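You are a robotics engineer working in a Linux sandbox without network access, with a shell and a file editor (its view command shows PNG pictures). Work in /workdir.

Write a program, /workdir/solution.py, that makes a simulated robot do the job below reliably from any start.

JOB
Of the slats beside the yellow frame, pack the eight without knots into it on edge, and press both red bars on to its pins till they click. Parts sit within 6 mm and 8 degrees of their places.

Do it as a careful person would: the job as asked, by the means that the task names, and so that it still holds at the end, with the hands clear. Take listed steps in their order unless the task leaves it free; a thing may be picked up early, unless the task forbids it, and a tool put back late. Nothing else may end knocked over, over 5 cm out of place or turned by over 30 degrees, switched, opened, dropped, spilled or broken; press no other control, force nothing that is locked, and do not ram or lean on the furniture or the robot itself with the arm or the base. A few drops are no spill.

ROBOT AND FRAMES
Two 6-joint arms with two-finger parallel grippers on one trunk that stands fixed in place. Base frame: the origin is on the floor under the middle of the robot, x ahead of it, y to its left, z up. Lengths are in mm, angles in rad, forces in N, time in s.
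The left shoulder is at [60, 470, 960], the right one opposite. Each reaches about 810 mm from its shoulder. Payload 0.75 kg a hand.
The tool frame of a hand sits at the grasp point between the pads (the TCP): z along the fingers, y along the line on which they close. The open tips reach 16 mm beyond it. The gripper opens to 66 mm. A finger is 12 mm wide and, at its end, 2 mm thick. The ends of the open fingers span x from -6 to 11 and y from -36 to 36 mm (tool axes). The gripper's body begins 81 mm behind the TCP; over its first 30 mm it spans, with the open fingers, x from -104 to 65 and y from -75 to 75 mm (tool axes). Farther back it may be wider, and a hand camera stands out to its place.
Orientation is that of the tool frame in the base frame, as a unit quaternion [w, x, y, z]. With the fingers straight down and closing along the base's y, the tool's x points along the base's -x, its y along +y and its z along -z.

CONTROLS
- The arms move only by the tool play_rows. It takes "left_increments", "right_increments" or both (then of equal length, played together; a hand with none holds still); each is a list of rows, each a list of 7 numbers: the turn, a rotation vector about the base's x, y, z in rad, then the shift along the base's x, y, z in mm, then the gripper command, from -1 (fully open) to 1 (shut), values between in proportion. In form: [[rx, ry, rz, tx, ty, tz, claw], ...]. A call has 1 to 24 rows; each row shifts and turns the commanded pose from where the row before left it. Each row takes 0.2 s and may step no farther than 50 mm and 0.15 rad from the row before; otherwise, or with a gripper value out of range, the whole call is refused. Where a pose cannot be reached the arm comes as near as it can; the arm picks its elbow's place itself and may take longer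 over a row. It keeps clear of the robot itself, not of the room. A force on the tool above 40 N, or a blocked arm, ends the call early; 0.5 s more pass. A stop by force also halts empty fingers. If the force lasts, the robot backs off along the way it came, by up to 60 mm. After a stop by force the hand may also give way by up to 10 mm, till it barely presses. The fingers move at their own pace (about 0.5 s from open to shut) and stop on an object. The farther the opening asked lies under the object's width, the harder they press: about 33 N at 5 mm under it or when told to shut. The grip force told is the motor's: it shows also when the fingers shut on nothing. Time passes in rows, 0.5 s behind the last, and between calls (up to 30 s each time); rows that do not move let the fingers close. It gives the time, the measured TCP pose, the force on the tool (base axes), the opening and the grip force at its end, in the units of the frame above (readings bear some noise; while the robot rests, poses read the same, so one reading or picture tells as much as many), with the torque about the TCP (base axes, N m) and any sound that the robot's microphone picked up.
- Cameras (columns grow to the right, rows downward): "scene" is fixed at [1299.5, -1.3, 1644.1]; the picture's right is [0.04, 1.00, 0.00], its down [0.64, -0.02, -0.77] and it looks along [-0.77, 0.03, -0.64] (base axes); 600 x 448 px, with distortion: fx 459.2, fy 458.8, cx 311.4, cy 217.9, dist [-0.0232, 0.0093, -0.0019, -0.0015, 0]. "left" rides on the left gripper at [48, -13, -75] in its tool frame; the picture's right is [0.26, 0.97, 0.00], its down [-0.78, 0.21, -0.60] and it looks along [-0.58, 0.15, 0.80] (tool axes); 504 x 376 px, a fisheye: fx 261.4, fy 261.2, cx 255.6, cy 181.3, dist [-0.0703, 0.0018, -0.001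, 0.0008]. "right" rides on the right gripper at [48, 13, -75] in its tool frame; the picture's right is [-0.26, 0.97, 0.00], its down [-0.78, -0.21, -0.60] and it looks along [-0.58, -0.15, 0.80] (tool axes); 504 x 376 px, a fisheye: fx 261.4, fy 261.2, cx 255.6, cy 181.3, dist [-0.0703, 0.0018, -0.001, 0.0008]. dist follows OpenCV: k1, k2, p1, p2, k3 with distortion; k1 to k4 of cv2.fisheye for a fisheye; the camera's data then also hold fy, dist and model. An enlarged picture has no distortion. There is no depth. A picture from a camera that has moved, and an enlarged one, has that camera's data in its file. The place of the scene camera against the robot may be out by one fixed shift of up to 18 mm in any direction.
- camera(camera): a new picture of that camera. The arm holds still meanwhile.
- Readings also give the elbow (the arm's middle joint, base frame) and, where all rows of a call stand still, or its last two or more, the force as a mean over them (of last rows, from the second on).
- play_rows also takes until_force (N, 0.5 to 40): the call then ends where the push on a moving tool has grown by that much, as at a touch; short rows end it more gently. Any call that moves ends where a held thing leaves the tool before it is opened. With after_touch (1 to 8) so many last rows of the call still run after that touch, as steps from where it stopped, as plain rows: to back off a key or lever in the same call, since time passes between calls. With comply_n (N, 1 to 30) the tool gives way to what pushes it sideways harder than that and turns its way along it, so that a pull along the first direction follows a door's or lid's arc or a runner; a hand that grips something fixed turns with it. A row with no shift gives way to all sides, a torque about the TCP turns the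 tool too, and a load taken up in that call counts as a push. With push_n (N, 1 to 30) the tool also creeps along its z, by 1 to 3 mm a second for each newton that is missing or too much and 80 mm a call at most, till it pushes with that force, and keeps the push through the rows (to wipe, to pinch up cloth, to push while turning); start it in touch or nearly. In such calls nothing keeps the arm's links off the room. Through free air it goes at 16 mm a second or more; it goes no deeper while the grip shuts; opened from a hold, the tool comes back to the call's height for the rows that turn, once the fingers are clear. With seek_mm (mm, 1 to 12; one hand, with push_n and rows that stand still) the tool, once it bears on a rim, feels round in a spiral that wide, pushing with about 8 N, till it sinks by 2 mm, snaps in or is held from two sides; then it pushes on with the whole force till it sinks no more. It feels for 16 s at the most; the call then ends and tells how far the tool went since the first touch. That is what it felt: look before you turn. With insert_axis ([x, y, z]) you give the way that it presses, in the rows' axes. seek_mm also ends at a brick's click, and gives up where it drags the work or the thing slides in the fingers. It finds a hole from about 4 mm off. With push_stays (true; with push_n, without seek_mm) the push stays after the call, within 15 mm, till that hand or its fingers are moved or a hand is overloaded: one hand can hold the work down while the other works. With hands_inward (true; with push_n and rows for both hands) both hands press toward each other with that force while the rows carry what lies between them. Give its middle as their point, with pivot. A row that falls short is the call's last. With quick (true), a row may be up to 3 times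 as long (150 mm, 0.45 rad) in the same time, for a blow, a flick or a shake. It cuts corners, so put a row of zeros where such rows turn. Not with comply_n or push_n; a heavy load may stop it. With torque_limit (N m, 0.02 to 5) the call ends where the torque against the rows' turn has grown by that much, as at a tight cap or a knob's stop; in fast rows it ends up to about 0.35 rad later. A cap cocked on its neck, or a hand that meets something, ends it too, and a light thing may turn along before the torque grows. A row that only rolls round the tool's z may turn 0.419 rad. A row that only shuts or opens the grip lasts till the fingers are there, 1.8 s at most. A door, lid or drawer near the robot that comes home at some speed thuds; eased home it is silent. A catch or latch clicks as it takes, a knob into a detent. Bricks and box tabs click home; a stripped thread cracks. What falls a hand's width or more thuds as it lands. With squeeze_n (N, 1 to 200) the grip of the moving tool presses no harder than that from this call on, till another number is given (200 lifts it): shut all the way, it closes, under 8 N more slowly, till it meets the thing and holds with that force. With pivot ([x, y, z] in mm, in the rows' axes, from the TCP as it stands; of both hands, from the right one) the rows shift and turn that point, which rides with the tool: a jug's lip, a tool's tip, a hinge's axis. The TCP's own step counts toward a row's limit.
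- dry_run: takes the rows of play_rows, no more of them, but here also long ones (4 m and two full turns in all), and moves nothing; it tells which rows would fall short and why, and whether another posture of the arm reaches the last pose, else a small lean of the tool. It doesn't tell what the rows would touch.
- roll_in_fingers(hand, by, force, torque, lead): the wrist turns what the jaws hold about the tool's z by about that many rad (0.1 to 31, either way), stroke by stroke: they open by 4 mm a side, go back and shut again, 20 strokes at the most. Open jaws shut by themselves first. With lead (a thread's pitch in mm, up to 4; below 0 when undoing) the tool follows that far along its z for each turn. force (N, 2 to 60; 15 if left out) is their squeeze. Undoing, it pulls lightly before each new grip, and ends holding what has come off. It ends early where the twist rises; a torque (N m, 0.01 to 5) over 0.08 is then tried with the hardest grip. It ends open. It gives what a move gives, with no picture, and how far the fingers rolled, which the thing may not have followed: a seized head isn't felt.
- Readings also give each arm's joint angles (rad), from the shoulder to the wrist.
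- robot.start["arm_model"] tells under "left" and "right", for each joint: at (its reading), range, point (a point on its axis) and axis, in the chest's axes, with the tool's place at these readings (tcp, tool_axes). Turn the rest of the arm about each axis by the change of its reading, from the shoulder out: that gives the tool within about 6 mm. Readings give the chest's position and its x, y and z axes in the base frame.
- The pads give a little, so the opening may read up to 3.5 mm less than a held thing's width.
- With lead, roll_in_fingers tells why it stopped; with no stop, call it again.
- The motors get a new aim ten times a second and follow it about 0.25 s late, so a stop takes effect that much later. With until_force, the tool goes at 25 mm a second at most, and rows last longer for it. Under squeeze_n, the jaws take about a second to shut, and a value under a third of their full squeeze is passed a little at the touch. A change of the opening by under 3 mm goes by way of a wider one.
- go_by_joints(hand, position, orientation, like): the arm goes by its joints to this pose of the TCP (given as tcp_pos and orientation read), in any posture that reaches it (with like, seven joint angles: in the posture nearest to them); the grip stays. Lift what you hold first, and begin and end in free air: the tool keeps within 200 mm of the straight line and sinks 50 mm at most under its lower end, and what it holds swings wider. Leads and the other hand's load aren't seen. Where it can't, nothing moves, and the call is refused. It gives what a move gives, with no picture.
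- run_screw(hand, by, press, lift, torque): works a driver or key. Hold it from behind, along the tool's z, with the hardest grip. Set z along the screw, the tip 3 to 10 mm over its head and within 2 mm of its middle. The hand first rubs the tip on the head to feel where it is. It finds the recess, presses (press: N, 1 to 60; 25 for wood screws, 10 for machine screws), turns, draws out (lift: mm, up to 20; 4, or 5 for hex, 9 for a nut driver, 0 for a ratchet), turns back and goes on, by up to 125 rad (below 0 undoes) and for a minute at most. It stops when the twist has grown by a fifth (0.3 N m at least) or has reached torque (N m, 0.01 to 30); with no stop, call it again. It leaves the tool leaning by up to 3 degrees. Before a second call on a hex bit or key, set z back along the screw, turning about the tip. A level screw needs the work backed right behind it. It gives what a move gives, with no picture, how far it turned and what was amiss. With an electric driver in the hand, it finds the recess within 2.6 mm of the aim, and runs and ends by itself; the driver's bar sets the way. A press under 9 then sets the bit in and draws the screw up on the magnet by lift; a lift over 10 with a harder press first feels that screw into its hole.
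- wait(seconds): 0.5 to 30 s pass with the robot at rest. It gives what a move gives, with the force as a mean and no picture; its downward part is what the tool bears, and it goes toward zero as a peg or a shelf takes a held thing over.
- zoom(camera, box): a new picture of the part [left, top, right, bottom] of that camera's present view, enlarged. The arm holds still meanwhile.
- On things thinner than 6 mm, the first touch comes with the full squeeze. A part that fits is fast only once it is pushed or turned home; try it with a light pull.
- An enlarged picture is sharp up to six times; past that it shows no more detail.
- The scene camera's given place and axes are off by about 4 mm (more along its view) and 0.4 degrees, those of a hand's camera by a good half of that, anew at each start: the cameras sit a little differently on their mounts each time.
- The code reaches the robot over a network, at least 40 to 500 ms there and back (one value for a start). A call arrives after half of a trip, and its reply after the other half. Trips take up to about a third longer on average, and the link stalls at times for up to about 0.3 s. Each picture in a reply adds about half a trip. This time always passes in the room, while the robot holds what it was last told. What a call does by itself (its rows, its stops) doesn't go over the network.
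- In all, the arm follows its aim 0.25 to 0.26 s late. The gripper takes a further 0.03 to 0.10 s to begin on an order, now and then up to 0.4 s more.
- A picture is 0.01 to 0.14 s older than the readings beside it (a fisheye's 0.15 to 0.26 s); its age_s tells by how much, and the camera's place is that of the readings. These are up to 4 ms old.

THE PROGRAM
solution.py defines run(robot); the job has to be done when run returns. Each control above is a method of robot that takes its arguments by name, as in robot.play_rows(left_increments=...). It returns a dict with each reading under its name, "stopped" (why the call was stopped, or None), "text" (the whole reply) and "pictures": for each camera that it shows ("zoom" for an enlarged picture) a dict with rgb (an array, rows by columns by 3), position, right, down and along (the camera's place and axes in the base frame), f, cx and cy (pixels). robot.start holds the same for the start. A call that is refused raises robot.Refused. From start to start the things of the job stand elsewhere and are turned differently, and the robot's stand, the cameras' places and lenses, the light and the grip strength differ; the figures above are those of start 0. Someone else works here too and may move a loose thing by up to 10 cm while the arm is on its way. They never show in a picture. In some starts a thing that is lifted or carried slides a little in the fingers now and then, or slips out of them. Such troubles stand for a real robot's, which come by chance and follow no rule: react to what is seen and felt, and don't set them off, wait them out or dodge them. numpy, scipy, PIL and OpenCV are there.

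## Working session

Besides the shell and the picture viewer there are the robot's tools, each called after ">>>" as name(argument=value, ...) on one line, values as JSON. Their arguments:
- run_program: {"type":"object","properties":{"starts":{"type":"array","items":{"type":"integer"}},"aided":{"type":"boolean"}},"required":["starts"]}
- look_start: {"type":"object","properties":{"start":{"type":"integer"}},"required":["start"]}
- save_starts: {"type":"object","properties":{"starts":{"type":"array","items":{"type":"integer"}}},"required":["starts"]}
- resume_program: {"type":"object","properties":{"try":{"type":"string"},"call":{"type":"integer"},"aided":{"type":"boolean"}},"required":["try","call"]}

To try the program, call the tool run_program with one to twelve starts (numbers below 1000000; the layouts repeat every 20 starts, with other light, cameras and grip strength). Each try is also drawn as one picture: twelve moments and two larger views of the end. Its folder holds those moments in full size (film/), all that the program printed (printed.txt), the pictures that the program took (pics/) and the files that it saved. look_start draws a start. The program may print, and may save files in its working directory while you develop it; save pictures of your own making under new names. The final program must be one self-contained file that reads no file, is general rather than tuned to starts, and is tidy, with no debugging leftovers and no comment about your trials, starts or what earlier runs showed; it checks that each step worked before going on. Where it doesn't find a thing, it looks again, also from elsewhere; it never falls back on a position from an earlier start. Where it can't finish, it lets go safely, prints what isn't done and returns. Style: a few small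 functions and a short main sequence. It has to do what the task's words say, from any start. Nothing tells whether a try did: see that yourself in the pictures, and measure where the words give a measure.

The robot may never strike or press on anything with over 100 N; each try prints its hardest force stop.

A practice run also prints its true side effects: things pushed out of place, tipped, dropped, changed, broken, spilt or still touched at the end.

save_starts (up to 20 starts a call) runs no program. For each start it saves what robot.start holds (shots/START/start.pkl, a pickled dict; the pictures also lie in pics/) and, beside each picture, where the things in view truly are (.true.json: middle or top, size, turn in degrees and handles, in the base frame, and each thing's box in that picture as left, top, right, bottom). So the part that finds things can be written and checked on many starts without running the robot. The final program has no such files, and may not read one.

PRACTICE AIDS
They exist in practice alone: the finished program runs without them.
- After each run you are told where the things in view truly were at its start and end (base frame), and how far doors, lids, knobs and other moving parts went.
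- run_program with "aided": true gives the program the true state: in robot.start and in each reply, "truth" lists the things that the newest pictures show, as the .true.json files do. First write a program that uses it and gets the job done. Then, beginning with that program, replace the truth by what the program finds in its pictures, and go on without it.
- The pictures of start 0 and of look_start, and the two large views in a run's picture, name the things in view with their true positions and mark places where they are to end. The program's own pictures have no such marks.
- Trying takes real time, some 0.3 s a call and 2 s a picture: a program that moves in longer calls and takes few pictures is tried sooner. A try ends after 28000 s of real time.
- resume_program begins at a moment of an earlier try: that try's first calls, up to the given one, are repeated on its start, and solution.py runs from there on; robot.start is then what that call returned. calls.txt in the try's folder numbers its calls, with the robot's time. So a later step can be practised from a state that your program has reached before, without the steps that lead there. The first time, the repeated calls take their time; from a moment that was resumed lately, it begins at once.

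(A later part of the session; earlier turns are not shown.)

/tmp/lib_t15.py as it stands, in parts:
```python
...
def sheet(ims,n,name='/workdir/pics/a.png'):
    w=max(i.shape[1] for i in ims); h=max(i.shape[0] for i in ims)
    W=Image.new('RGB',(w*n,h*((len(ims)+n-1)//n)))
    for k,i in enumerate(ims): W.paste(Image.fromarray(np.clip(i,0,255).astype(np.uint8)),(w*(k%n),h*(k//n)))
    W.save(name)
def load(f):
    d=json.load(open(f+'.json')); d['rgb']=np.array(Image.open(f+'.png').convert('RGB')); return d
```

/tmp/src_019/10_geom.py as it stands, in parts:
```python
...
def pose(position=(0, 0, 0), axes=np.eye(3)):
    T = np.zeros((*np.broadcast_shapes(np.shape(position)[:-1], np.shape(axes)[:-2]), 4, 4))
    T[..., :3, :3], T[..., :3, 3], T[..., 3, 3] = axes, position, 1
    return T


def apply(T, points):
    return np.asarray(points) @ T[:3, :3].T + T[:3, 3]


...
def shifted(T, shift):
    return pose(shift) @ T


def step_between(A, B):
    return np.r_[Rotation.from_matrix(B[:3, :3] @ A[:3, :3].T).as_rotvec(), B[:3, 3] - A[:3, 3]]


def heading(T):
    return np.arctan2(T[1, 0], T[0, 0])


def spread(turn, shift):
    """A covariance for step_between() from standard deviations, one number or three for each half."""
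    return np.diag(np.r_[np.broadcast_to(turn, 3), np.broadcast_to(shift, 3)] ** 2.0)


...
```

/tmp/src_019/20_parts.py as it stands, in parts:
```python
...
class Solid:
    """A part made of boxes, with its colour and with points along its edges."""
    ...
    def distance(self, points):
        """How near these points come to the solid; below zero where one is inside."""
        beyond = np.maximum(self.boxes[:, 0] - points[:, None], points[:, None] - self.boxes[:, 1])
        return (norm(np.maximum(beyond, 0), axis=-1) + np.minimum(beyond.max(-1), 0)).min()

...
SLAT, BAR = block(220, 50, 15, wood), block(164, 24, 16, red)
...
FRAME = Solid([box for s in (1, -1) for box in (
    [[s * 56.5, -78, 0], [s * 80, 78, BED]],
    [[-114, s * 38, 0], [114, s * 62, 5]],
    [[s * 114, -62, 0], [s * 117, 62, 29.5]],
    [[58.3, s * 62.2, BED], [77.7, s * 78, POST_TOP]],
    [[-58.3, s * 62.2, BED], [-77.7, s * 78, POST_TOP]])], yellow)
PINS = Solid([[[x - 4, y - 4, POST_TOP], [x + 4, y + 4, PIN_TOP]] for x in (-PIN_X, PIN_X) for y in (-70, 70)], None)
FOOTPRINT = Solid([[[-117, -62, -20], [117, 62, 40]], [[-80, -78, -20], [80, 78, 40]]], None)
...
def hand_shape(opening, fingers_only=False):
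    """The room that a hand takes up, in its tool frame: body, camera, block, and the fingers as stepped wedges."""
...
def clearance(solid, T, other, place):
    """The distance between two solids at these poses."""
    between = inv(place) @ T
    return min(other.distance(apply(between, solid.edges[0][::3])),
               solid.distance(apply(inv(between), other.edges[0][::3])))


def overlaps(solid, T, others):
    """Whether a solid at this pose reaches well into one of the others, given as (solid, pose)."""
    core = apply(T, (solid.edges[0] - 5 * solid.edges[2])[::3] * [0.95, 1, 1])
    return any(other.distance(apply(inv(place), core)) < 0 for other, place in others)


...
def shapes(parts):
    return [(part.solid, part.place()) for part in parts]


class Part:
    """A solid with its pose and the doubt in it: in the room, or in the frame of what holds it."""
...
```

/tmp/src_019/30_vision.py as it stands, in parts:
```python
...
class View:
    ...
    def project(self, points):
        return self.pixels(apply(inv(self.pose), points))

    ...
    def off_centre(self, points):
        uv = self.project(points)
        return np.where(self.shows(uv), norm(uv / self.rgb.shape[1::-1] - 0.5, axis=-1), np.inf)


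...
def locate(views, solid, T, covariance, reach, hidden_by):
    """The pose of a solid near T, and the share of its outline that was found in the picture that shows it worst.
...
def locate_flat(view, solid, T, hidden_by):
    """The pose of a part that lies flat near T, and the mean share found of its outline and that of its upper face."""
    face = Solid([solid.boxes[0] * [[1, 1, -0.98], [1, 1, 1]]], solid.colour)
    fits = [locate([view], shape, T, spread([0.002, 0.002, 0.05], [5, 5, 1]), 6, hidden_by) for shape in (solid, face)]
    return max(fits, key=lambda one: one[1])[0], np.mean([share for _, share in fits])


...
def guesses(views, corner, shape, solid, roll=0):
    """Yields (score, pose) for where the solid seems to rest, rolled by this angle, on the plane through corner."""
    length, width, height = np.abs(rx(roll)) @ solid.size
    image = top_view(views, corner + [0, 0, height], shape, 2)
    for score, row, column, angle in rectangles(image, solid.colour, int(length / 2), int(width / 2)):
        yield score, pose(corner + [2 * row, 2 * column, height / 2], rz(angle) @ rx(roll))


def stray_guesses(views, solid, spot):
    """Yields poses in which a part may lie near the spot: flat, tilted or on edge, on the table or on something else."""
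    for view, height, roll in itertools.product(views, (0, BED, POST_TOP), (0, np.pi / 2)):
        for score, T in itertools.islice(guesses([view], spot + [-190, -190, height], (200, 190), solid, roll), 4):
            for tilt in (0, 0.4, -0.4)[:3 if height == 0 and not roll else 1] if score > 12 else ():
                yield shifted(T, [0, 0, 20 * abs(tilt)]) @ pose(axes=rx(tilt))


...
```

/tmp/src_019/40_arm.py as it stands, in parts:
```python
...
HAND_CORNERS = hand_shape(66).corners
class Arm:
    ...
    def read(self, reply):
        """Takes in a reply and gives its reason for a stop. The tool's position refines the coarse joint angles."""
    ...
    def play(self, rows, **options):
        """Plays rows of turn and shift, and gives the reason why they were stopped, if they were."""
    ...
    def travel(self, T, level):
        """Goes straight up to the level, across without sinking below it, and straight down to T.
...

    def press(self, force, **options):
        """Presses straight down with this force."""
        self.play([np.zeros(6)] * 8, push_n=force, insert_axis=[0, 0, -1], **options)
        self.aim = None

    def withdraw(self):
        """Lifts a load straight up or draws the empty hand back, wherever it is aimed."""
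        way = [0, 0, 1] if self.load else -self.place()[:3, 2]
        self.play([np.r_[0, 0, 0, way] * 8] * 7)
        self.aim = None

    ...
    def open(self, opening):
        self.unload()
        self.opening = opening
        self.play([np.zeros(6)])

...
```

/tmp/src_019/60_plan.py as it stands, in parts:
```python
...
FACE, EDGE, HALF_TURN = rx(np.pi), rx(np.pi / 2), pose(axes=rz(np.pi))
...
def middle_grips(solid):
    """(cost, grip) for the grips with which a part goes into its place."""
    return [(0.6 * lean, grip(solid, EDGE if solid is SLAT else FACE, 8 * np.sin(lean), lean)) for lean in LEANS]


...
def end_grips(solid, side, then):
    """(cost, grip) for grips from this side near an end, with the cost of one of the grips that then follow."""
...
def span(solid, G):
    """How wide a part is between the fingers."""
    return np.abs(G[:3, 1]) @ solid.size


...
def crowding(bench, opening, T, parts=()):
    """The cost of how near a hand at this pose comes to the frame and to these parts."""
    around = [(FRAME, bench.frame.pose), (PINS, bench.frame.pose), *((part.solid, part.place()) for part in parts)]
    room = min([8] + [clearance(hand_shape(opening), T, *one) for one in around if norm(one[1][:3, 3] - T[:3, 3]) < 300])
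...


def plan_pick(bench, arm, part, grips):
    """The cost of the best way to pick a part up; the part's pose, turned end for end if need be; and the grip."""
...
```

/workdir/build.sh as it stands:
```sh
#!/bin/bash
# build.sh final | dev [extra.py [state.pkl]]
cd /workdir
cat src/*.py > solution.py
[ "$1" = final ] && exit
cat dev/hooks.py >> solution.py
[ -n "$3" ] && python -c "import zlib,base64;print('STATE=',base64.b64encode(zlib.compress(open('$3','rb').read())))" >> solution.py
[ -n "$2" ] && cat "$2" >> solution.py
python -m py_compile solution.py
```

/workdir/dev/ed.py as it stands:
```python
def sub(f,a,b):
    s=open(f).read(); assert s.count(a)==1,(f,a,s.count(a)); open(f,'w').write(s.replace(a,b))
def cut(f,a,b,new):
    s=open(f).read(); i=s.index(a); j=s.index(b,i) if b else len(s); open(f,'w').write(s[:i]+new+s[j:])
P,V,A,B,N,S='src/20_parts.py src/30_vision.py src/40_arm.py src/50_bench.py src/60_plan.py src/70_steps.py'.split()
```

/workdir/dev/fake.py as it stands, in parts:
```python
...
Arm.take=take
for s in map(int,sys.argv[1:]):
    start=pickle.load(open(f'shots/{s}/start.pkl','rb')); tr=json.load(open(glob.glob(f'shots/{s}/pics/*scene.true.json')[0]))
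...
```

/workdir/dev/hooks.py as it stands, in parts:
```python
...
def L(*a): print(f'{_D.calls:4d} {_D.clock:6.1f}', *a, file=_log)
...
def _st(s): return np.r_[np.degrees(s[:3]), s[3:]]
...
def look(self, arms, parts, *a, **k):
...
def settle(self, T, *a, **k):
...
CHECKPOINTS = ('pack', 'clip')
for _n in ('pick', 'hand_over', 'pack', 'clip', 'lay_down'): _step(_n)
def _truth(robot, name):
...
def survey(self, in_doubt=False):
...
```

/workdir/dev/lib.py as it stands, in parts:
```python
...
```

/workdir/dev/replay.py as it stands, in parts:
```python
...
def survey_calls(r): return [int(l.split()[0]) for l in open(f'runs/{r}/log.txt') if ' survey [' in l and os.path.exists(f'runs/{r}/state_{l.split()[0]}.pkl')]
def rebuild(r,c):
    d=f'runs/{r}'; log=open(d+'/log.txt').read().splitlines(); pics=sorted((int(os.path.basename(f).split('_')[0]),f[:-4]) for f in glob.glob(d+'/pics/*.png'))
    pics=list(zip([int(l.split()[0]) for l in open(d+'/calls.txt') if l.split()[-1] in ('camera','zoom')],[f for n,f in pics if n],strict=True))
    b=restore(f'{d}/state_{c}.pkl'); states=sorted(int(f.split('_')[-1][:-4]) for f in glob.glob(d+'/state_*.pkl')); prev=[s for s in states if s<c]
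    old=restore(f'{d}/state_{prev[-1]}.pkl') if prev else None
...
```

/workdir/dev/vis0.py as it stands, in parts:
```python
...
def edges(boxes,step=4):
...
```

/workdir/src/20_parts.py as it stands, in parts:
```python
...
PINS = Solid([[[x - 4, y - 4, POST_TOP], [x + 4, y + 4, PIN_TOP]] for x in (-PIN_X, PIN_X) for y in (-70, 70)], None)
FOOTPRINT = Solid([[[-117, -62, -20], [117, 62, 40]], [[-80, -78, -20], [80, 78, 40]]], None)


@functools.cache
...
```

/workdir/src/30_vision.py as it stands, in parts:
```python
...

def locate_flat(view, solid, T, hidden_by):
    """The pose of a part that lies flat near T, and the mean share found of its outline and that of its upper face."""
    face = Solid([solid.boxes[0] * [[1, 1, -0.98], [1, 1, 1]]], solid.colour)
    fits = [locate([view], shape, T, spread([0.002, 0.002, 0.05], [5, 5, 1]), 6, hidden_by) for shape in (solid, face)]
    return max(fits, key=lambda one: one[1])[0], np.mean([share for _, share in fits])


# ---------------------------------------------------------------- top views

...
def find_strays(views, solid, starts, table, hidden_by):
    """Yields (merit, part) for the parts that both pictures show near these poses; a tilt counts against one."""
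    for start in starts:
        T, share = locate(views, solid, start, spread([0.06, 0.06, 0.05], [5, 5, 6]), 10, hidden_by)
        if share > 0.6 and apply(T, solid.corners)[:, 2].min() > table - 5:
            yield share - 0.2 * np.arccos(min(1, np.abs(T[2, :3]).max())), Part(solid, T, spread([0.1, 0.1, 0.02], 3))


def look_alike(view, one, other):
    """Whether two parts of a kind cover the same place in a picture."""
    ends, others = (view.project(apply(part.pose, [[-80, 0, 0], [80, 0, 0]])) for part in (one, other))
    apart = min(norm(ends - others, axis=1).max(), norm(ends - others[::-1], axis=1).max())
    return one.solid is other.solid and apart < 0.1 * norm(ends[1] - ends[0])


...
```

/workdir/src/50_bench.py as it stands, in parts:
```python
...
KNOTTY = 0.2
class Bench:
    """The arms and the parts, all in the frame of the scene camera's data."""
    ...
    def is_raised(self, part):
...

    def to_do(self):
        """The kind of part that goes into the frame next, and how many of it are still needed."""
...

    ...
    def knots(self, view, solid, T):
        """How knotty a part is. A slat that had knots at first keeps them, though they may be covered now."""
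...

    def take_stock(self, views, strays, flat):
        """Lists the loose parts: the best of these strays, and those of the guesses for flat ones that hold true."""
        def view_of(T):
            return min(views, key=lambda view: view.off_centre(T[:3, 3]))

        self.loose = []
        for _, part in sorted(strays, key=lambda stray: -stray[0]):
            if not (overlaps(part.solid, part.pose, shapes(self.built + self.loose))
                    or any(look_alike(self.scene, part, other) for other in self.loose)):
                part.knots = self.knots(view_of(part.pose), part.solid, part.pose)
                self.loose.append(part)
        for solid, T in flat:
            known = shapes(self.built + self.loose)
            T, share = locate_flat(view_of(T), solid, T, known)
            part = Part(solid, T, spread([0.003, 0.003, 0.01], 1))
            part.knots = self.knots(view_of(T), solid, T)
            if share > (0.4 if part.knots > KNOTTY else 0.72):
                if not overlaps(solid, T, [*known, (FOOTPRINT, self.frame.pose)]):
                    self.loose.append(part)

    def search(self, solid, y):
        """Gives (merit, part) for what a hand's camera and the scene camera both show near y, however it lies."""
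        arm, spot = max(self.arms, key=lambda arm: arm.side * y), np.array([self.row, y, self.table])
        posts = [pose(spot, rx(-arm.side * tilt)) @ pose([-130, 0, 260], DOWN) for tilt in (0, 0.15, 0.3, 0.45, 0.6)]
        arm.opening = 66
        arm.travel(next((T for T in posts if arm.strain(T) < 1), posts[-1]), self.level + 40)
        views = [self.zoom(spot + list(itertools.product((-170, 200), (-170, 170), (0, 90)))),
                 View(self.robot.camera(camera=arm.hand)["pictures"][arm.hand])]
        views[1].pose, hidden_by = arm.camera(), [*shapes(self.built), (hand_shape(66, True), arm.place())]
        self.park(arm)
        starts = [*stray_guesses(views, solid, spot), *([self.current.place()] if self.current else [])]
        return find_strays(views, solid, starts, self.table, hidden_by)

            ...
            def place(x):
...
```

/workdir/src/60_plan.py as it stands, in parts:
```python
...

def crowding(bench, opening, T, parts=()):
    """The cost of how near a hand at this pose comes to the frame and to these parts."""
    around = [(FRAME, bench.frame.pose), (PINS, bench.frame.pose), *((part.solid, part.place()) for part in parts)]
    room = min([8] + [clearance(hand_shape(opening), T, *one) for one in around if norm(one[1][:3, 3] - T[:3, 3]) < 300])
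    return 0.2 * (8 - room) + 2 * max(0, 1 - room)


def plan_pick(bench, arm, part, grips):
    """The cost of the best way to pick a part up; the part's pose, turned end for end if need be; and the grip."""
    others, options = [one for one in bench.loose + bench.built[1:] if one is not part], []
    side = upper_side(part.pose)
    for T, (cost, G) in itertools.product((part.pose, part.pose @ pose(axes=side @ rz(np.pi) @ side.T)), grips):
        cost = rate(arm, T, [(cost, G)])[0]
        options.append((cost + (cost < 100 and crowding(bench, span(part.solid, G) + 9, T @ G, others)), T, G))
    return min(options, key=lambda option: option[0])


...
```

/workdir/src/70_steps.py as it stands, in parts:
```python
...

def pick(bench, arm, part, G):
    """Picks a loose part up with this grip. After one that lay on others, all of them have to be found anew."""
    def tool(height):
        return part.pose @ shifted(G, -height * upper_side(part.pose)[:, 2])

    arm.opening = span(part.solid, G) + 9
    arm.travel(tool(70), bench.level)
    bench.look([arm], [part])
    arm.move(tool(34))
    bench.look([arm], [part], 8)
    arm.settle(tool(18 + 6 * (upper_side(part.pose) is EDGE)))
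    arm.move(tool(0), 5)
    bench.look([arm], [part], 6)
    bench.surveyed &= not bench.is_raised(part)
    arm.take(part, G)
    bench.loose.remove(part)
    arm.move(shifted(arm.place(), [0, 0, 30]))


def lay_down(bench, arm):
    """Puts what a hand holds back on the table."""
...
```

```bash
cd /workdir && cat > dev/t21.py <<'E'
exec(open('dev/replay.py').read())
ims=[]
for r,c,y0 in ('019_start55',518,-240),('019_start55',592,-240),('019_start57',874,-220),('019_start57',43,-90):
    b,zs,S,odd=rebuild(r,c); b.loose=[]
    centre=b.frame.pose[:3,3]*[1,0,1]
    flat=[T for _,T in guesses(zs,centre+[-300,-800,0],(280,800),SLAT) if abs(T[1,3]-y0)<90]
    v=min(zs,key=lambda v:v.off_centre(np.array([b.row,y0,b.table]))); im=v.data['rgb'].copy()
    face = Solid([SLAT.boxes[0] * [[1, 1, -0.98], [1, 1, 1]]], wood)
    for T in flat:
        fits=[locate([v],s,T,spread([0.002,0.002,0.05],[5,5,1]),6,shapes(b.built)) for s in (SLAT,face)]
        print(r,c,T[:3,3].round(),[(f[0][:3,3].round(),round(f[1],2)) for f in fits])
        for q in v.project(apply(T,face.edges[0])).astype(int): cv2.circle(im,tuple(q),0,(0,255,0))
    ims.append(im)
sheet(ims,2,'/tmp/a.png')
E
python dev/t21.py
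```

```text
019_start55 518 [ 456. -246.  815.] [(array([ 455., -247.,  815.]), np.float64(0.92)), (array([ 455., -247.,  815.]), np.float64(1.0))]
019_start55 518 [ 448. -188.  815.] [(array([ 446., -188.,  815.]), np.float64(0.58)), (array([ 446., -188.,  815.]), np.float64(0.61))]
019_start55 518 [ 258. -288.  815.] [(array([ 260., -287.,  815.]), np.float64(0.12)), (array([ 257., -286.,  815.]), np.float64(0.11))]
019_start55 592 [ 446. -230.  815.] [(array([ 445., -230.,  815.]), np.float64(0.61)), (array([ 446., -231.,  815.]), np.float64(1.0))]
019_start55 592 [ 446. -180.  815.] [(array([ 445., -182.,  815.]), np.float64(0.85)), (array([ 445., -177.,  815.]), np.float64(0.96))]
019_start55 592 [ 258. -288.  815.] [(array([ 259., -287.,  815.]), np.float64(0.1)), (array([ 257., -286.,  815.]), np.float64(0.1))]
019_start57 874 [ 388. -226.  809.] [(array([ 386., -226.,  809.]), np.float64(0.98)), (array([ 386., -226.,  809.]), np.float64(1.0))]
019_start57 874 [ 394. -166.  809.] [(array([ 393., -168.,  809.]), np.float64(0.76)), (array([ 393., -165.,  809.]), np.float64(0.59))]
019_start57 43 [ 393. -168.  808.] [(array([ 392., -169.,  808.]), np.float64(0.58)), (array([ 392., -169.,  808.]), np.float64(0.6))]
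019_start57 43 [375. -92. 808.] [(array([375., -91., 808.]), np.float64(0.95)), (array([375., -92., 808.]), np.float64(1.0))]
```

View /tmp/a.png

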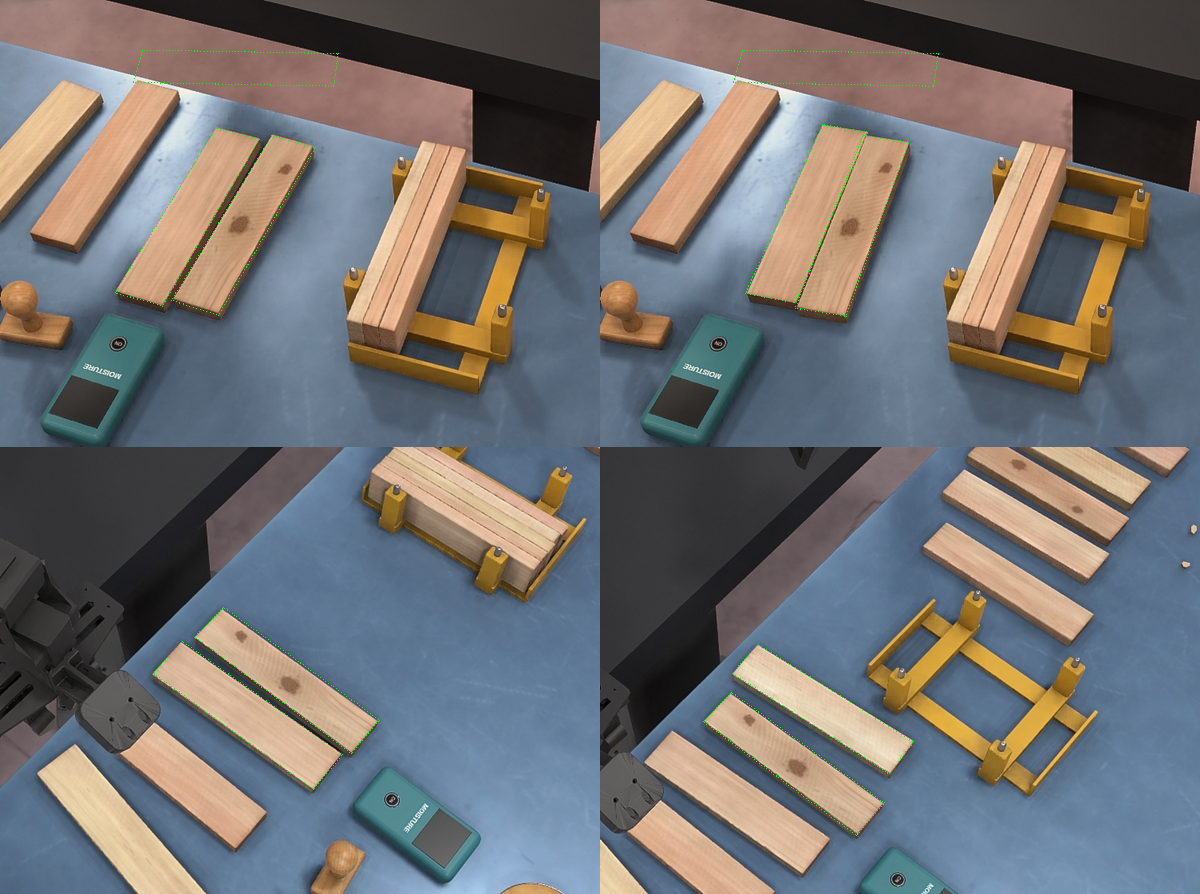

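```bash
cd /workdir && cat > dev/t22.py <<'E'
exec(open('dev/replay.py').read())
def upper(solid,T):
    box=solid.boxes[0].copy(); k=np.abs(T[2,:3]).argmax(); s=np.sign(T[2,k]); box[:,k]=s*box[1,k]*np.array([0.98,1]); return Solid([box],solid.colour)
def job(a):
    r,c=a; b,zs,S,odd=rebuild(r,c); out=[]
    solid=b.to_do()[0]
    for y,views,hand in S[:2]:
        spot=np.array([b.row,y,b.table]); hid=[*shapes(b.built),(hand_shape(66,True),hand)]
        for st in [*stray_guesses(views,solid,spot),*([b.current.place()] if b.current else [])]:
            f=[locate(views,s,st,spread([0.06,0.06,0.05],[5,5,6]),10,hid) for s in (solid,upper(solid,st))]
            if max(f[0][1],f[1][1])>0.55: out.append((y,st,f))
    return r,c,odd,b.table,b.frame.pose,solid is SLAT,[(p.solid is FRAME,p.solid.boxes,p.place()) for p in b.built],out
items=[(r,c) for r in sorted(os.listdir('runs')) if r.startswith('019') for c in survey_calls(r)]
cv2.setNumThreads(1)
with mp.get_context('fork').Pool(2) as p: res=p.map(job,items,1)
pickle.dump(res,open('/tmp/strays.pkl','wb')); print(len(res))
E
time python dev/t22.py
```

```text
Still running in the background as job /tmp/bash_jobs.1000/24b6c04e1bcc (pid 6498).
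```

```bash
cd /workdir && cat > dev/t23.py <<'E'
exec(open('dev/replay.py').read())
res=pickle.load(open('/tmp/strays.pkl','rb'))
def br(T,tab): return f"{T[0,3]:.0f},{T[1,3]:.0f},{T[2,3]-tab:.0f}/{(np.degrees(heading(T))+90)%180-90:.0f}/{np.degrees(np.arccos(min(1,abs(T[2,2])))):.0f}"
for r,c,odd,tab,F,isslat,built,out in res:
    if not out: continue
    solid=SLAT if isslat else BAR; built=[(Solid(b,wood),T) for _,b,T in built]
    def tilt(T): return np.arccos(min(1,np.abs(T[2,:3]).max()))
    line=[]
    for mode in 'old','new':
        cand=[]
        for y,st,f in out:
            if mode=='old': T,s=f[0]; ok=s>0.6
            else: T=max(f,key=lambda o:o[1])[0]; s=(f[0][1]+f[1][1])/2; ok=s>0.6
            if ok and apply(T,solid.corners)[:,2].min()>tab-5: cand.append((s-0.2*tilt(T),T,f[0][1],f[1][1]))
        keep=[]
        for m,T,a,b in sorted(cand,key=lambda o:-o[0]):
            if not overlaps(solid,T,built+[(solid,k[1]) for k in keep]) and not any(norm((T-k[1])[:2,3])<22 for k in keep): keep.append((m,T,a,b))
        line.append([f"{br(T,tab)}({a:.2f} {b:.2f})" for m,T,a,b in keep if T[2,3]-tab>12 or tilt(T)>0.08])
    if line[0] or line[1] or odd: print(r[-2:],c,*[o.strip() for o in odd],'\n   old',*line[0],'\n   new',*line[1])
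E
python dev/t23.py
```

```text
51 82 cle[577.0, 88.0, 820.0]/79.0/6 
   old 638,222,8/2/5(0.79 0.86) 585,91,16/79/5(0.68 0.34) 
   new 588,91,20/79/6(0.65 0.80)
51 145 cle[559.0, -183.0, 825.0]/0.0/90 
   old 569,-181,25/-0/90(0.95 0.97) 
   new 570,-180,26/-0/89(0.95 0.97) 564,-226,9/1/10(0.68 0.93)
51 205 cle[565.0, 69.0, 823.0]/108.0/1 
   old 574,72,21/-72/2(0.88 0.98) 633,221,14/2/25(0.81 0.92) 
   new 575,72,22/-72/1(0.88 0.98)
51 252 cle[541.0, 31.0, 833.0]/128.0/89 
   old 638,221,14/2/25(0.86 0.88) 553,33,35/-51/88(0.72 0.95) 
   new 640,220,12/2/4(0.85 0.90) 553,34,36/-51/89(0.72 0.95)
51 319 cle[558.0, -184.0, 825.0]/0.0/90 
   old 569,-182,25/0/89(0.96 0.98) 
   new 569,-181,26/0/89(0.96 0.98) 564,-226,9/1/10(0.63 0.93)
51 400 cle[560.0, -183.0, 825.0]/-1.0/90 
   old 569,-181,23/-0/90(0.95 0.98) 
   new 569,-181,23/-0/90(0.95 0.98)
53 207 cle[517.0, 67.0, 817.0]/158.0/9 
   old 508,67,14/-23/6(0.90 0.85) 
   new 508,67,14/-23/6(0.90 0.85)
53 269 cle[509.0, -116.0, 830.0]/-172.0/176 
   old 500,-117,28/8/4(0.98 0.89) 482,109,17/-3/3(0.98 0.89) 
   new 482,109,17/-3/3(0.98 0.89) 500,-117,28/8/4(0.98 0.89)
53 849 
   old 486,-141,39/2/90(0.79 0.85) 495,-236,10/1/11(0.72 0.49) 473,-84,80/2/2(0.62 0.55) 
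   new 487,-141,39/2/89(0.79 0.85)
54 115 cle[535.0, -79.0, 822.0]/-134.0/0 
   old 535,-72,24/46/2(0.90 0.96) 
   new 535,-72,23/46/1(0.90 0.96)
54 362 
   old 501,-129,12/0/22(0.75 0.59) 
   new
54 811 cle[505.0, 201.0, 847.0]/6.0/90 
   old 504,207,44/5/89(0.92 0.97) 457,203,91/5/90(0.63 0.68) 458,169,87/5/84(0.62 0.68) 
   new 504,207,44/6/90(0.92 0.97) 458,186,96/5/86(0.55 0.70)
54 840 cle[505.0, 201.0, 847.0]/6.0/90 
   old 491,169,73/5/2(0.68 0.37) 457,202,91/6/88(0.61 0.44) 
   new 455,182,92/5/87(0.63 0.66)
54 869 cle[505.0, 201.0, 847.0]/6.0/90 
   old 503,206,43/5/89(0.90 0.97) 488,170,74/5/2(0.63 0.71) 456,202,91/6/88(0.60 0.55) 
   new 503,207,44/5/90(0.90 0.97)
55 141 cle[488.0, -118.0, 822.0]/-81.0/0 
   old 
   new 448,-192,11/1/7(0.65 0.75)
55 275 cle[500.0, -328.0, 823.0]/166.0/0 
   old 
   new
55 518 
   old 456,-246,16/-0/21(0.86 1.00) 
   new 447,-188,9/-1/7(0.69 0.95)
55 545 
   old 
   new 441,-189,14/-1/3(0.72 0.72)
55 592 
   old 449,-230,16/6/23(0.82 0.99) 
   new
55 631 
   old 448,-230,15/7/23(0.87 0.92) 
   new
55 670 
   old 447,-232,12/7/22(0.85 0.57) 
   new
56 817 cle[477.0, -151.0, 891.0]/-7.0/90 
   old 
   new 473,-147,90/-7/87(0.64 0.98)
56 856 cle[477.0, -151.0, 891.0]/-7.0/90 
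   old 
   new 473,-147,90/-7/87(0.75 0.98)
56 898 cle[497.0, -154.0, 891.0]/-10.0/90 
   old 489,-141,99/-9/88(0.74 0.96) 508,-100,89/-8/83(0.62 0.52) 
   new
57 115 
   old 392,-169,13/0/18(0.75 0.59) 
   new 392,-169,7/0/9(0.85 0.97)
57 200 cle[405.0, -96.0, 822.0]/-138.0/0 
   old 394,-80,16/42/1(0.89 0.99) 
   new 394,-81,17/42/1(0.89 0.99)
57 244 cle[410.0, -96.0, 822.0]/-136.0/0 
   old 399,-81,17/44/1(0.95 0.95) 373,-246,16/3/2(0.65 0.99) 
   new 399,-81,18/44/1(0.95 0.95)
57 346 
   old 391,-169,12/0/19(0.67 0.63) 
   new 391,-169,12/0/19(0.67 0.63)
57 739 
   old 423,151,42/1/89(0.97 0.97) 442,118,91/1/82(0.62 0.62) 
   new 422,153,42/2/89(0.97 0.97) 442,118,91/1/82(0.62 0.62)
57 874 
   old 
   new 394,-170,12/0/8(0.65 0.92)
57 945 
   old 
   new 393,-168,9/0/9(0.89 0.97)
57 1006 
   old 
   new 394,-169,12/-0/7(0.63 0.98)
57 1047 
   old 406,114,70/1/3(0.66 0.46) 
   new
57 1076 
   old 405,114,70/1/3(0.63 0.41) 
   new
57 1107 
   old 405,114,71/1/3(0.60 0.51) 
   new
58 285 cle[464.0, -123.0, 822.0]/64.0/0 
   old 467,-130,24/64/2(0.97 0.98) 
   new 468,-129,24/64/1(0.97 0.98) 436,-304,12/2/18(0.42 0.85)
58 328 cle[467.0, -122.0, 822.0]/55.0/0 
   old 469,-129,23/55/1(0.93 0.99) 
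   new 470,-129,23/55/1(0.93 0.99)
59 134 cle[523.0, 13.0, 818.0]/-121.0/174 
   old 521,6,13/59/6(0.98 0.74) 
   new 522,6,15/59/6(0.78 1.00)
59 254 cle[576.0, 213.0, 836.0]/-5.0/168 
   old 590,206,34/-1/3(0.76 0.78) 
   new
59 563 
   old 
   new 492,-599,14/0/11(0.84 0.89)
59 737 
   old 496,-8,16/-1/5(0.70 0.76) 
   new
```

```bash
cd /workdir && python - <<'E'
s=open('dev/t23.py').read()
s=s.replace("for mode in 'old','new':","for mode in 'new',:")
i=s.index("            if mode=='old'"); j=s.index("        keep=[]")
s=s[:i]+"""            for T,s in f:
                if f[0][1]+f[1][1]>1.4 and apply(T,solid.corners)[:,2].min()>tab-5: cand.append((s-0.2*tilt(T),T,f[0][1],f[1][1]))
"""+s[j:]
s=s[:s.index("    if line[0] or")]+"    if line[0] or odd: print(r[-2:],c,*[o.strip() for o in odd],' | ',*line[0])\n"
open('dev/t23.py','w').write(s)
E
python dev/t23.py
```

```text
51 82 cle[577.0, 88.0, 820.0]/79.0/6  |  588,91,20/79/6(0.65 0.80)
51 145 cle[559.0, -183.0, 825.0]/0.0/90  |  570,-180,26/-0/89(0.95 0.97) 562,-226,7/1/9(0.46 0.95)
51 205 cle[565.0, 69.0, 823.0]/108.0/1  |  575,72,22/-72/1(0.88 0.98)
51 252 cle[541.0, 31.0, 833.0]/128.0/89  |  553,34,36/-51/89(0.72 0.95)
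51 319 cle[558.0, -184.0, 825.0]/0.0/90  |  569,-181,26/0/89(0.96 0.98) 562,-227,7/1/9(0.47 0.94)
51 400 cle[560.0, -183.0, 825.0]/-1.0/90  |  569,-181,23/-0/90(0.95 0.98)
53 207 cle[517.0, 67.0, 817.0]/158.0/9  |  508,67,14/-23/6(0.90 0.85)
53 269 cle[509.0, -116.0, 830.0]/-172.0/176  |  500,-117,28/8/4(0.98 0.89) 482,109,17/-3/3(0.98 0.89)
53 849  |  487,-142,40/2/89(0.77 0.86) 495,-234,8/1/8(0.54 0.94)
54 115 cle[535.0, -79.0, 822.0]/-134.0/0  |  535,-72,23/46/1(0.90 0.96)
54 811 cle[505.0, 201.0, 847.0]/6.0/90  |  504,207,44/6/90(0.92 0.97)
54 840 cle[505.0, 201.0, 847.0]/6.0/90  | 
54 869 cle[505.0, 201.0, 847.0]/6.0/90  |  503,207,44/5/90(0.90 0.97)
55 141 cle[488.0, -118.0, 822.0]/-81.0/0  |  448,-192,11/1/7(0.65 0.75)
55 275 cle[500.0, -328.0, 823.0]/166.0/0  | 
55 518  |  447,-188,9/-1/7(0.69 0.95)
56 817 cle[477.0, -151.0, 891.0]/-7.0/90  |  473,-147,90/-7/87(0.64 0.98)
56 856 cle[477.0, -151.0, 891.0]/-7.0/90  |  473,-147,90/-7/87(0.75 0.98)
56 898 cle[497.0, -154.0, 891.0]/-10.0/90  |  489,-141,99/-9/88(0.74 0.96)
57 115  |  392,-169,6/0/7(0.58 0.98)
57 200 cle[405.0, -96.0, 822.0]/-138.0/0  |  394,-81,17/42/1(0.89 0.99)
57 244 cle[410.0, -96.0, 822.0]/-136.0/0  |  399,-82,18/44/1(0.93 0.96)
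57 739  |  422,153,42/2/89(0.97 0.97)
57 874  |  392,-167,7/0/7(0.49 0.97)
57 945  |  394,-169,10/-0/8(0.50 0.99)
57 1006  |  394,-169,12/-0/7(0.63 0.98)
58 285 cle[464.0, -123.0, 822.0]/64.0/0  |  468,-129,24/64/1(0.97 0.99)
58 328 cle[467.0, -122.0, 822.0]/55.0/0  |  470,-129,23/55/1(0.93 0.99)
59 134 cle[523.0, 13.0, 818.0]/-121.0/174  |  522,6,15/59/6(0.78 1.00)
59 254 cle[576.0, 213.0, 836.0]/-5.0/168  |  590,206,34/-1/3(0.76 0.78)
```

```bash
cd /workdir && python - <<'E'
exec(open('dev/ed.py').read())
cut(V,'def locate_flat(','# ---------------------------------------------------------------- top views','''def locate_twice(views, solid, T, *how):
    """Locates a block by its whole outline and, as its sides may be dark, by its upper face. Gives poses and shares."""
    face, axis = solid.boxes[0].copy(), np.abs(T[2, :3]).argmax()
    face[:, axis] = np.sign(T[2, axis]) * face[1, axis] * np.array([0.98, 1])
    return zip(*(locate(views, shape, T, *how) for shape in (solid, Solid([face], solid.colour))))


''')
cut(V,'        T, share = locate(views, solid, start,','\n\ndef look_alike','''        poses, shares = locate_twice(views, solid, start, spread([0.06, 0.06, 0.05], [5, 5, 6]), 10, hidden_by)
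        for T, share in zip(poses, shares):
            if np.mean(shares) > 0.7 and apply(T, solid.corners)[:, 2].min() > table - 5:
                tilt = np.arccos(min(1, np.abs(T[2, :3]).max()))
                yield share - 0.2 * tilt, Part(solid, T, spread([0.1, 0.1, 0.02], 3))
''')
cut(B,'        for solid, T in flat:\n','    def search(self','''        for solid, guess in flat:
            known, view = shapes(self.built + self.loose), view_of(guess)
            poses, shares = locate_twice([view], solid, guess, spread([0.002, 0.002, 0.05], [5, 5, 1]), 6, known)
            part = Part(solid, poses[np.argmax(shares)], spread([0.003, 0.003, 0.01], 1))
            part.knots = self.knots(view, solid, part.pose)
            if np.mean(shares) > (0.4 if part.knots > KNOTTY else 0.72):
                if not overlaps(solid, part.pose, [*known, (FOOTPRINT, self.frame.pose)]):
                    self.loose.append(part)

''')
sub(P,"FOOTPRINT = Solid([[[-117, -62, -20], [117, 62, 40]], [[-80, -78, -20], [80, 78, 40]]], None)\n","FOOTPRINT = Solid([[[-117, -62, -20], [117, 62, 40]], [[-80, -78, -20], [80, 78, 40]]], None)\nROBOT_BASE = Solid([[[0, -700, 700], [185, 700, 855]]], None)\n")
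cut(N,'def crowding(','def plan_pick(','''def crowding(bench, opening, T, parts=()):
    """The cost of how near a hand at this pose comes to the robot's base, to the frame and to these parts."""
    around = [(FRAME, bench.frame.pose), (PINS, bench.frame.pose), *shapes(parts)]
    near = [clearance(hand_shape(opening), T, *one) for one in around if norm(one[1][:3, 3] - T[:3, 3]) < 300]
    room = min(8, ROBOT_BASE.distance(apply(T, HAND_CORNERS)), *near)
    return 0.2 * (8 - room) + 2 * max(0, 1 - room)


''')
E
cat >> dev/fake.py <<'E'
    print('   rooms',*sorted(rooms)[:4]); rooms.clear()
E
python - <<'E'
s=open('/workdir/dev/fake.py').read()
s=s.replace("for s in map(int,sys.argv[1:]):","""rooms=[]; _pick=pick
def pick(b,a,p,G):
    rooms.append(round(min(clearance(hand_shape(span(p.solid,G)+9,True),p.pose@G,*o) for o in shapes([x for x in b.loose if x is not p]+[b.frame])),1)); _pick(b,a,p,G)
for s in map(int,sys.argv[1:]):""")
open('/workdir/dev/fake.py','w').write(s)
E
cat dev/fakeall.sh; cat dev/lib.py; (time dev/fakeall.sh) > /tmp/fakeall.txt 2>&1 &
sleep 560; cat /tmp/fakeall.txt | cut -c1-260
```

```text
#!/bin/bash
cd /workdir
(python dev/fake.py ${1:-0 1 2 3 4 5 6 7 8 9} > /tmp/f1.txt 2>&1 & python dev/fake.py ${2:-10 11 12 13 14 15 16 17 18 19} > /tmp/f2.txt 2>&1; wait); cat /tmp/f1.txt /tmp/f2.txt | sed -E 's/hand_over/ho/g; s/travel/tr/g; s/draw_frame_near/draw/g; s/array//; s/calibrate/cal/g; s/close_up/cu/g; s/\.settle/.s/g; s/\.move/.m/g; s/([0-9][0-9])\.[0-9]+@/\1@/g; s/\[\(.drag.*//'
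import glob,pickle,json,sys,time
from PIL import Image
for _f in sorted(glob.glob('/workdir/src/*.py')): exec(compile(open(_f).read(),_f,'exec'))
np.set_printoptions(precision=1,suppress=True,linewidth=200)
def overlay(view,items,k=1):
    im=cv2.resize(view.data['rgb'],None,fx=k,fy=k,interpolation=cv2.INTER_CUBIC)
    for T,(pts,ok) in items:
        for uv,o in zip(view.pixels(apply(T,pts)),ok):
            cv2.circle(im,tuple(int(v) for v in (uv+.5)*k),1,(0,255,0) if o else (255,0,255),-1)
    return im
def sheet(ims,n,name='/workdir/pics/a.png'):
    w=max(i.shape[1] for i in ims); h=max(i.shape[0] for i in ims)
    W=Image.new('RGB',(w*n,h*((len(ims)+n-1)//n)))
    for k,i in enumerate(ims): W.paste(Image.fromarray(np.clip(i,0,255).astype(np.uint8)),(w*(k%n),h*(k//n)))
    W.save(name)
def load(f):
    d=json.load(open(f+'.json')); d['rgb']=np.array(Image.open(f+'.png').convert('RGB')); return d
```

```bash
sleep 420; cat /tmp/f1.txt /tmp/f2.txt | wc -l; cat /tmp/fakeall.txt | cut -c1-260
```

```text
40
0 1034 58 strain=-0.39@ho4.tr q2=0.88@ho2.tr hf=11@pick0.m edge=-87@press_on8.m high=-178@park0.tr hh=23@ho8.m hl=36@ho4.tr meet 175 256 
   rooms 7.0 8.9 9.9 10.6
1 981 58 strain=-0.43@ho0.tr q2=0.85@stand3.tr hf=11@take0.shut edge=-52@pick8.m high=-184@ho0.tr hh=19@ho0.m hl=34@ho0.tr meet 174 203 []
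   rooms 5.4 10.4 11.6 14.6
2 974 60 strain=-0.38@ho4.tr q2=0.91@stand3.tr hf=10@take1.shut edge=-25@press_on8.m high=-192@ho1.tr hh=22@ho8.m hl=34@ho6.tr meet 194 214 []
   rooms 8.1 10.1 14.7 14.8
3 1043 52 strain=-0.42@ho1.tr q2=0.87@tuck_in7.tr hf=11@cu4.m edge=-83@press_on8.m high=-174@park0.tr hh=22@ho0.m hl=36@ho4.tr meet 122 228 
   rooms 8.4 12.5 14.4 15.6
4 962 53 strain=-0.33@ho2.tr q2=0.92@ho2.tr hf=6.42@pick1.m edge=-63@press_on8.m high=-208@stand2.tr hh=20@ho1.s hl=33@ho2.tr meet 165 230 []
   rooms 5.9 7.8 9.2 10.2
5 1041 56 strain=-0.47@ho0.tr q2=0.93@ho2.tr hf=9.45@take1.shut edge=-82@press_on8.m high=-167@stand2.tr hh=25@take7.shut hl=36@ho4.tr meet 180 265 
   rooms 9.5 9.9 11.1 13.6
6 1031 57 strain=-0.39@ho4.tr q2=0.88@ho2.tr hf=7.77@pick1.m edge=-87@press_on8.m high=-179@park0.tr hh=20@ho8.m hl=36@ho8.tr meet 173 274 
   rooms 7.8 8.2 14.3 15.5
7 1024 62 strain=-0.38@pick1.m q2=0.93@ho3.tr hf=11@cu3.m edge=-79@press_on8.m high=-171@stand2.tr hh=22@ho8.m hl=36@ho3.tr meet 196 277 
   rooms 7.1 8.9 8.9 10.5
8 996 59 strain=-0.36@ho4.tr q2=0.95@ho6.tr hf=9.02@pick0.m edge=-75@press_on8.m high=-212@stand0.tr hh=22@ho8.m hl=34@ho6.tr meet 185 246 []
   rooms 8.8 9.0 9.9 10.6
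9 987 56 strain=-0.41@ho6.tr q2=0.87@stand3.tr hf=6.59@take0.shut edge=-60@press_on8.m high=-167@stand4.tr hh=19@ho0.m hl=37@ho2.tr meet 106 204 []
   rooms 6.2 8.8 10.2 13.4
10 1034 57 strain=-0.58@ho2.tr q2=0.82@ho2.tr hf=11@cu3.m edge=-71@press_on8.m high=-180@park0.tr hh=15@ho1.m hl=36@ho4.tr meet 163 237 
   rooms 5.5 10.2 12.8 13.9
11 1060 61 strain=-0.74@stand0.tr q2=0.61@stand0.tr hf=5.94@cu0.s edge=-78@press_on8.m high=-225@stand6.tr hh=10@ho3.m hl=30@ho7.tr meet 96 167 
   rooms 4.5 9.2 10.9 14.2
12 1023 62 strain=-0.35@ho1.tr q2=0.93@ho1.tr hf=11@cu4.m edge=-73@press_on8.m high=-211@stand0.tr hh=28@ho8.s hl=36@ho4.tr meet 135 232 
   rooms 8.6 12.2 14.0 14.3
13 1029 52 strain=-0.5@ho7.s q2=0.82@ho7.s hf=9.98@pick0.m edge=-83@press_on8.m high=-181@park0.tr hh=16@ho0.m hl=36@ho8.tr meet 100 204 
   rooms 9.2 11.0 15.4 27.6
14 1028 55 strain=-0.39@ho2.tr q2=0.9@ho2.tr hf=7.85@pick1.m edge=-83@press_on8.m high=-175@park0.tr hh=22@ho8.m hl=36@ho4.tr meet 184 272 
   rooms 7.4 8.5 10.8 16.7
15 1000 57 strain=-0.5@ho5.s q2=0.76@stand3.tr hf=11@cu3.m edge=-74@press_on8.m high=-179@ho1.tr hh=20@ho3.s hl=37@park0.tr meet 65 177 []
   rooms 8.9 11.6 14.9 17.8
16 1019 58 strain=-0.42@ho1.tr q2=0.82@park0.tr hf=11@cu4.m edge=-82@press_on8.m high=-185@park0.tr hh=14@take5.shut hl=36@ho8.tr meet 146 221 
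   rooms 6.2 9.5 9.9 12.3
17 1017 57 strain=-0.31@ho0.tr q2=0.98@stand1.tr hf=11@cu4.m edge=-26@pick8.m high=-209@stand0.tr hh=22@take8.shut hl=34@ho2.tr meet 190 275 
   rooms 7.5 8.4 10.3 11.2
18 995 57 strain=-0.51@ho0.tr q2=0.76@pick1.tr hf=11@cu4.m edge=-70@press_on8.m high=-169@stand4.tr hh=20@ho3.s hl=36@ho4.tr meet 184 252 []
   rooms 9.2 10.0 13.1 21.8
19 1023 56 strain=-0.39@ho3.tr q2=0.91@ho4.tr hf=11@cu4.m edge=-70@press_on8.m high=-176@park0.tr hh=25@take7.shut hl=37@ho4.tr meet 186 273 
   rooms 10.5 12.3 12.8 14.3

real	9m32.676s
user	18m52.063s
sys	0m0.479s
```

```bash
cd /workdir && python - <<'E'
exec(open('dev/ed.py').read())
cut(A,'    def press(self, force, **options):','    def withdraw','''    def press(self, force, shift=(0, 0, 0), **options):
        """Presses straight down with this force, while it shifts by so much."""
        self.play([np.r_[0, 0, 0, shift] / 8] * 8, push_n=force, insert_axis=[0, 0, -1], **options)
        self.aim = None

''')
sub(S,'def pick(bench, arm, part, G):','''def slide_clear(bench, arm, part, G):
    """If a part lies too near another for this grip, slides it away with the fingertips pressed on it."""
    def room(shift):
        fingers, around = hand_shape(span(part.solid, G) + 9, True), {bench.frame, *bench.loose} - {part}
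        return min(clearance(fingers, shifted(part.pose, shift) @ G, *one) for one in shapes(around))

    shift = max((y * part.pose[:3, 1] for y in (-16, 16)), key=room)
    if not bench.is_raised(part) and room(np.zeros(3)) < 1.5 < room(shift):
        arm.opening = 12
        arm.travel(shifted(part.pose @ G, [0, 0, 60]), bench.level)
        bench.look([arm], [part])
        arm.settle(shifted(part.pose @ G, [0, 0, 17]), 2)
        arm.press(5, shift)
        arm.withdraw()
        part.pose, part.doubt = shifted(part.pose, shift), spread([0.003, 0.003, 0.04], [3, 5, 1])


def pick(bench, arm, part, G):''')
sub(S,'''        pick(bench, arm, part, G)
    if part.holder is placer''','''        slide_clear(bench, arm, part, G)
        pick(bench, arm, part, G)
    if part.holder is placer''')
sub('dev/hooks.py',"for _n in ('pick',","for _n in ('pick',")
E
cat > dev/slide.py <<'E'

def main(robot):
    bench = Bench(robot); bench.survey(False)
    for k in range(2):
        arm = bench.arms[k]
        slats = [p for p in bench.loose if p.solid is SLAT and arm.side * (p.pose[1, 3] - bench.frame.pose[1, 3]) > 0]
        pairs = [(a, b) for a in slats for b in slats if a.knots < KNOTTY and a is not b and abs(a.pose[1, 3] - b.pose[1, 3]) < 100]
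        if not pairs: continue
        part, other = min(pairs, key=lambda p: (p[1].knots < KNOTTY, abs(p[0].pose[1, 3] - arm.side * 250)))
        _, part.pose, G = plan_pick(bench, arm, part, end_grips(SLAT, FACE, middle_grips(SLAT)))
        goal = other.pose @ pose([0, np.sign((inv(other.pose) @ part.pose)[1, 3]) * 52, 0])
        if goal[:3, 0] @ part.pose[:3, 0] < 0: goal = goal @ HALF_TURN
        pick(bench, arm, part, G); bench.look([arm], [part]); T = goal @ inv(part.pose)
        arm.settle(shifted(T, [0, 0, 20])); arm.settle(shifted(T, [0, 0, 2])); arm.open(58); arm.withdraw()
        bench.current = part; bench.survey(False)
        part = min(bench.loose, key=lambda p: norm((p.pose - goal)[:2, 3])); L('GAP', clearance(SLAT, part.pose, SLAT, min([p for p in bench.loose if p is not part], key=lambda p: norm((p.pose - goal)[:2, 3])).pose))
        _, part.pose, G = plan_pick(bench, arm, part, end_grips(SLAT, FACE, middle_grips(SLAT))); P = part.pose
        slide_clear(bench, arm, part, G); L('SLID', (part.pose - P)[:3, 3]); _truth(robot, f'slid{k}')
        bench.look([arm], [part]); L('NOW', _st(step_between(P, part.pose)))
        pick(bench, arm, part, G); lay_down(bench, arm); bench.survey(False)
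E
./build.sh dev dev/slide.py
```

```text
(no output)
```

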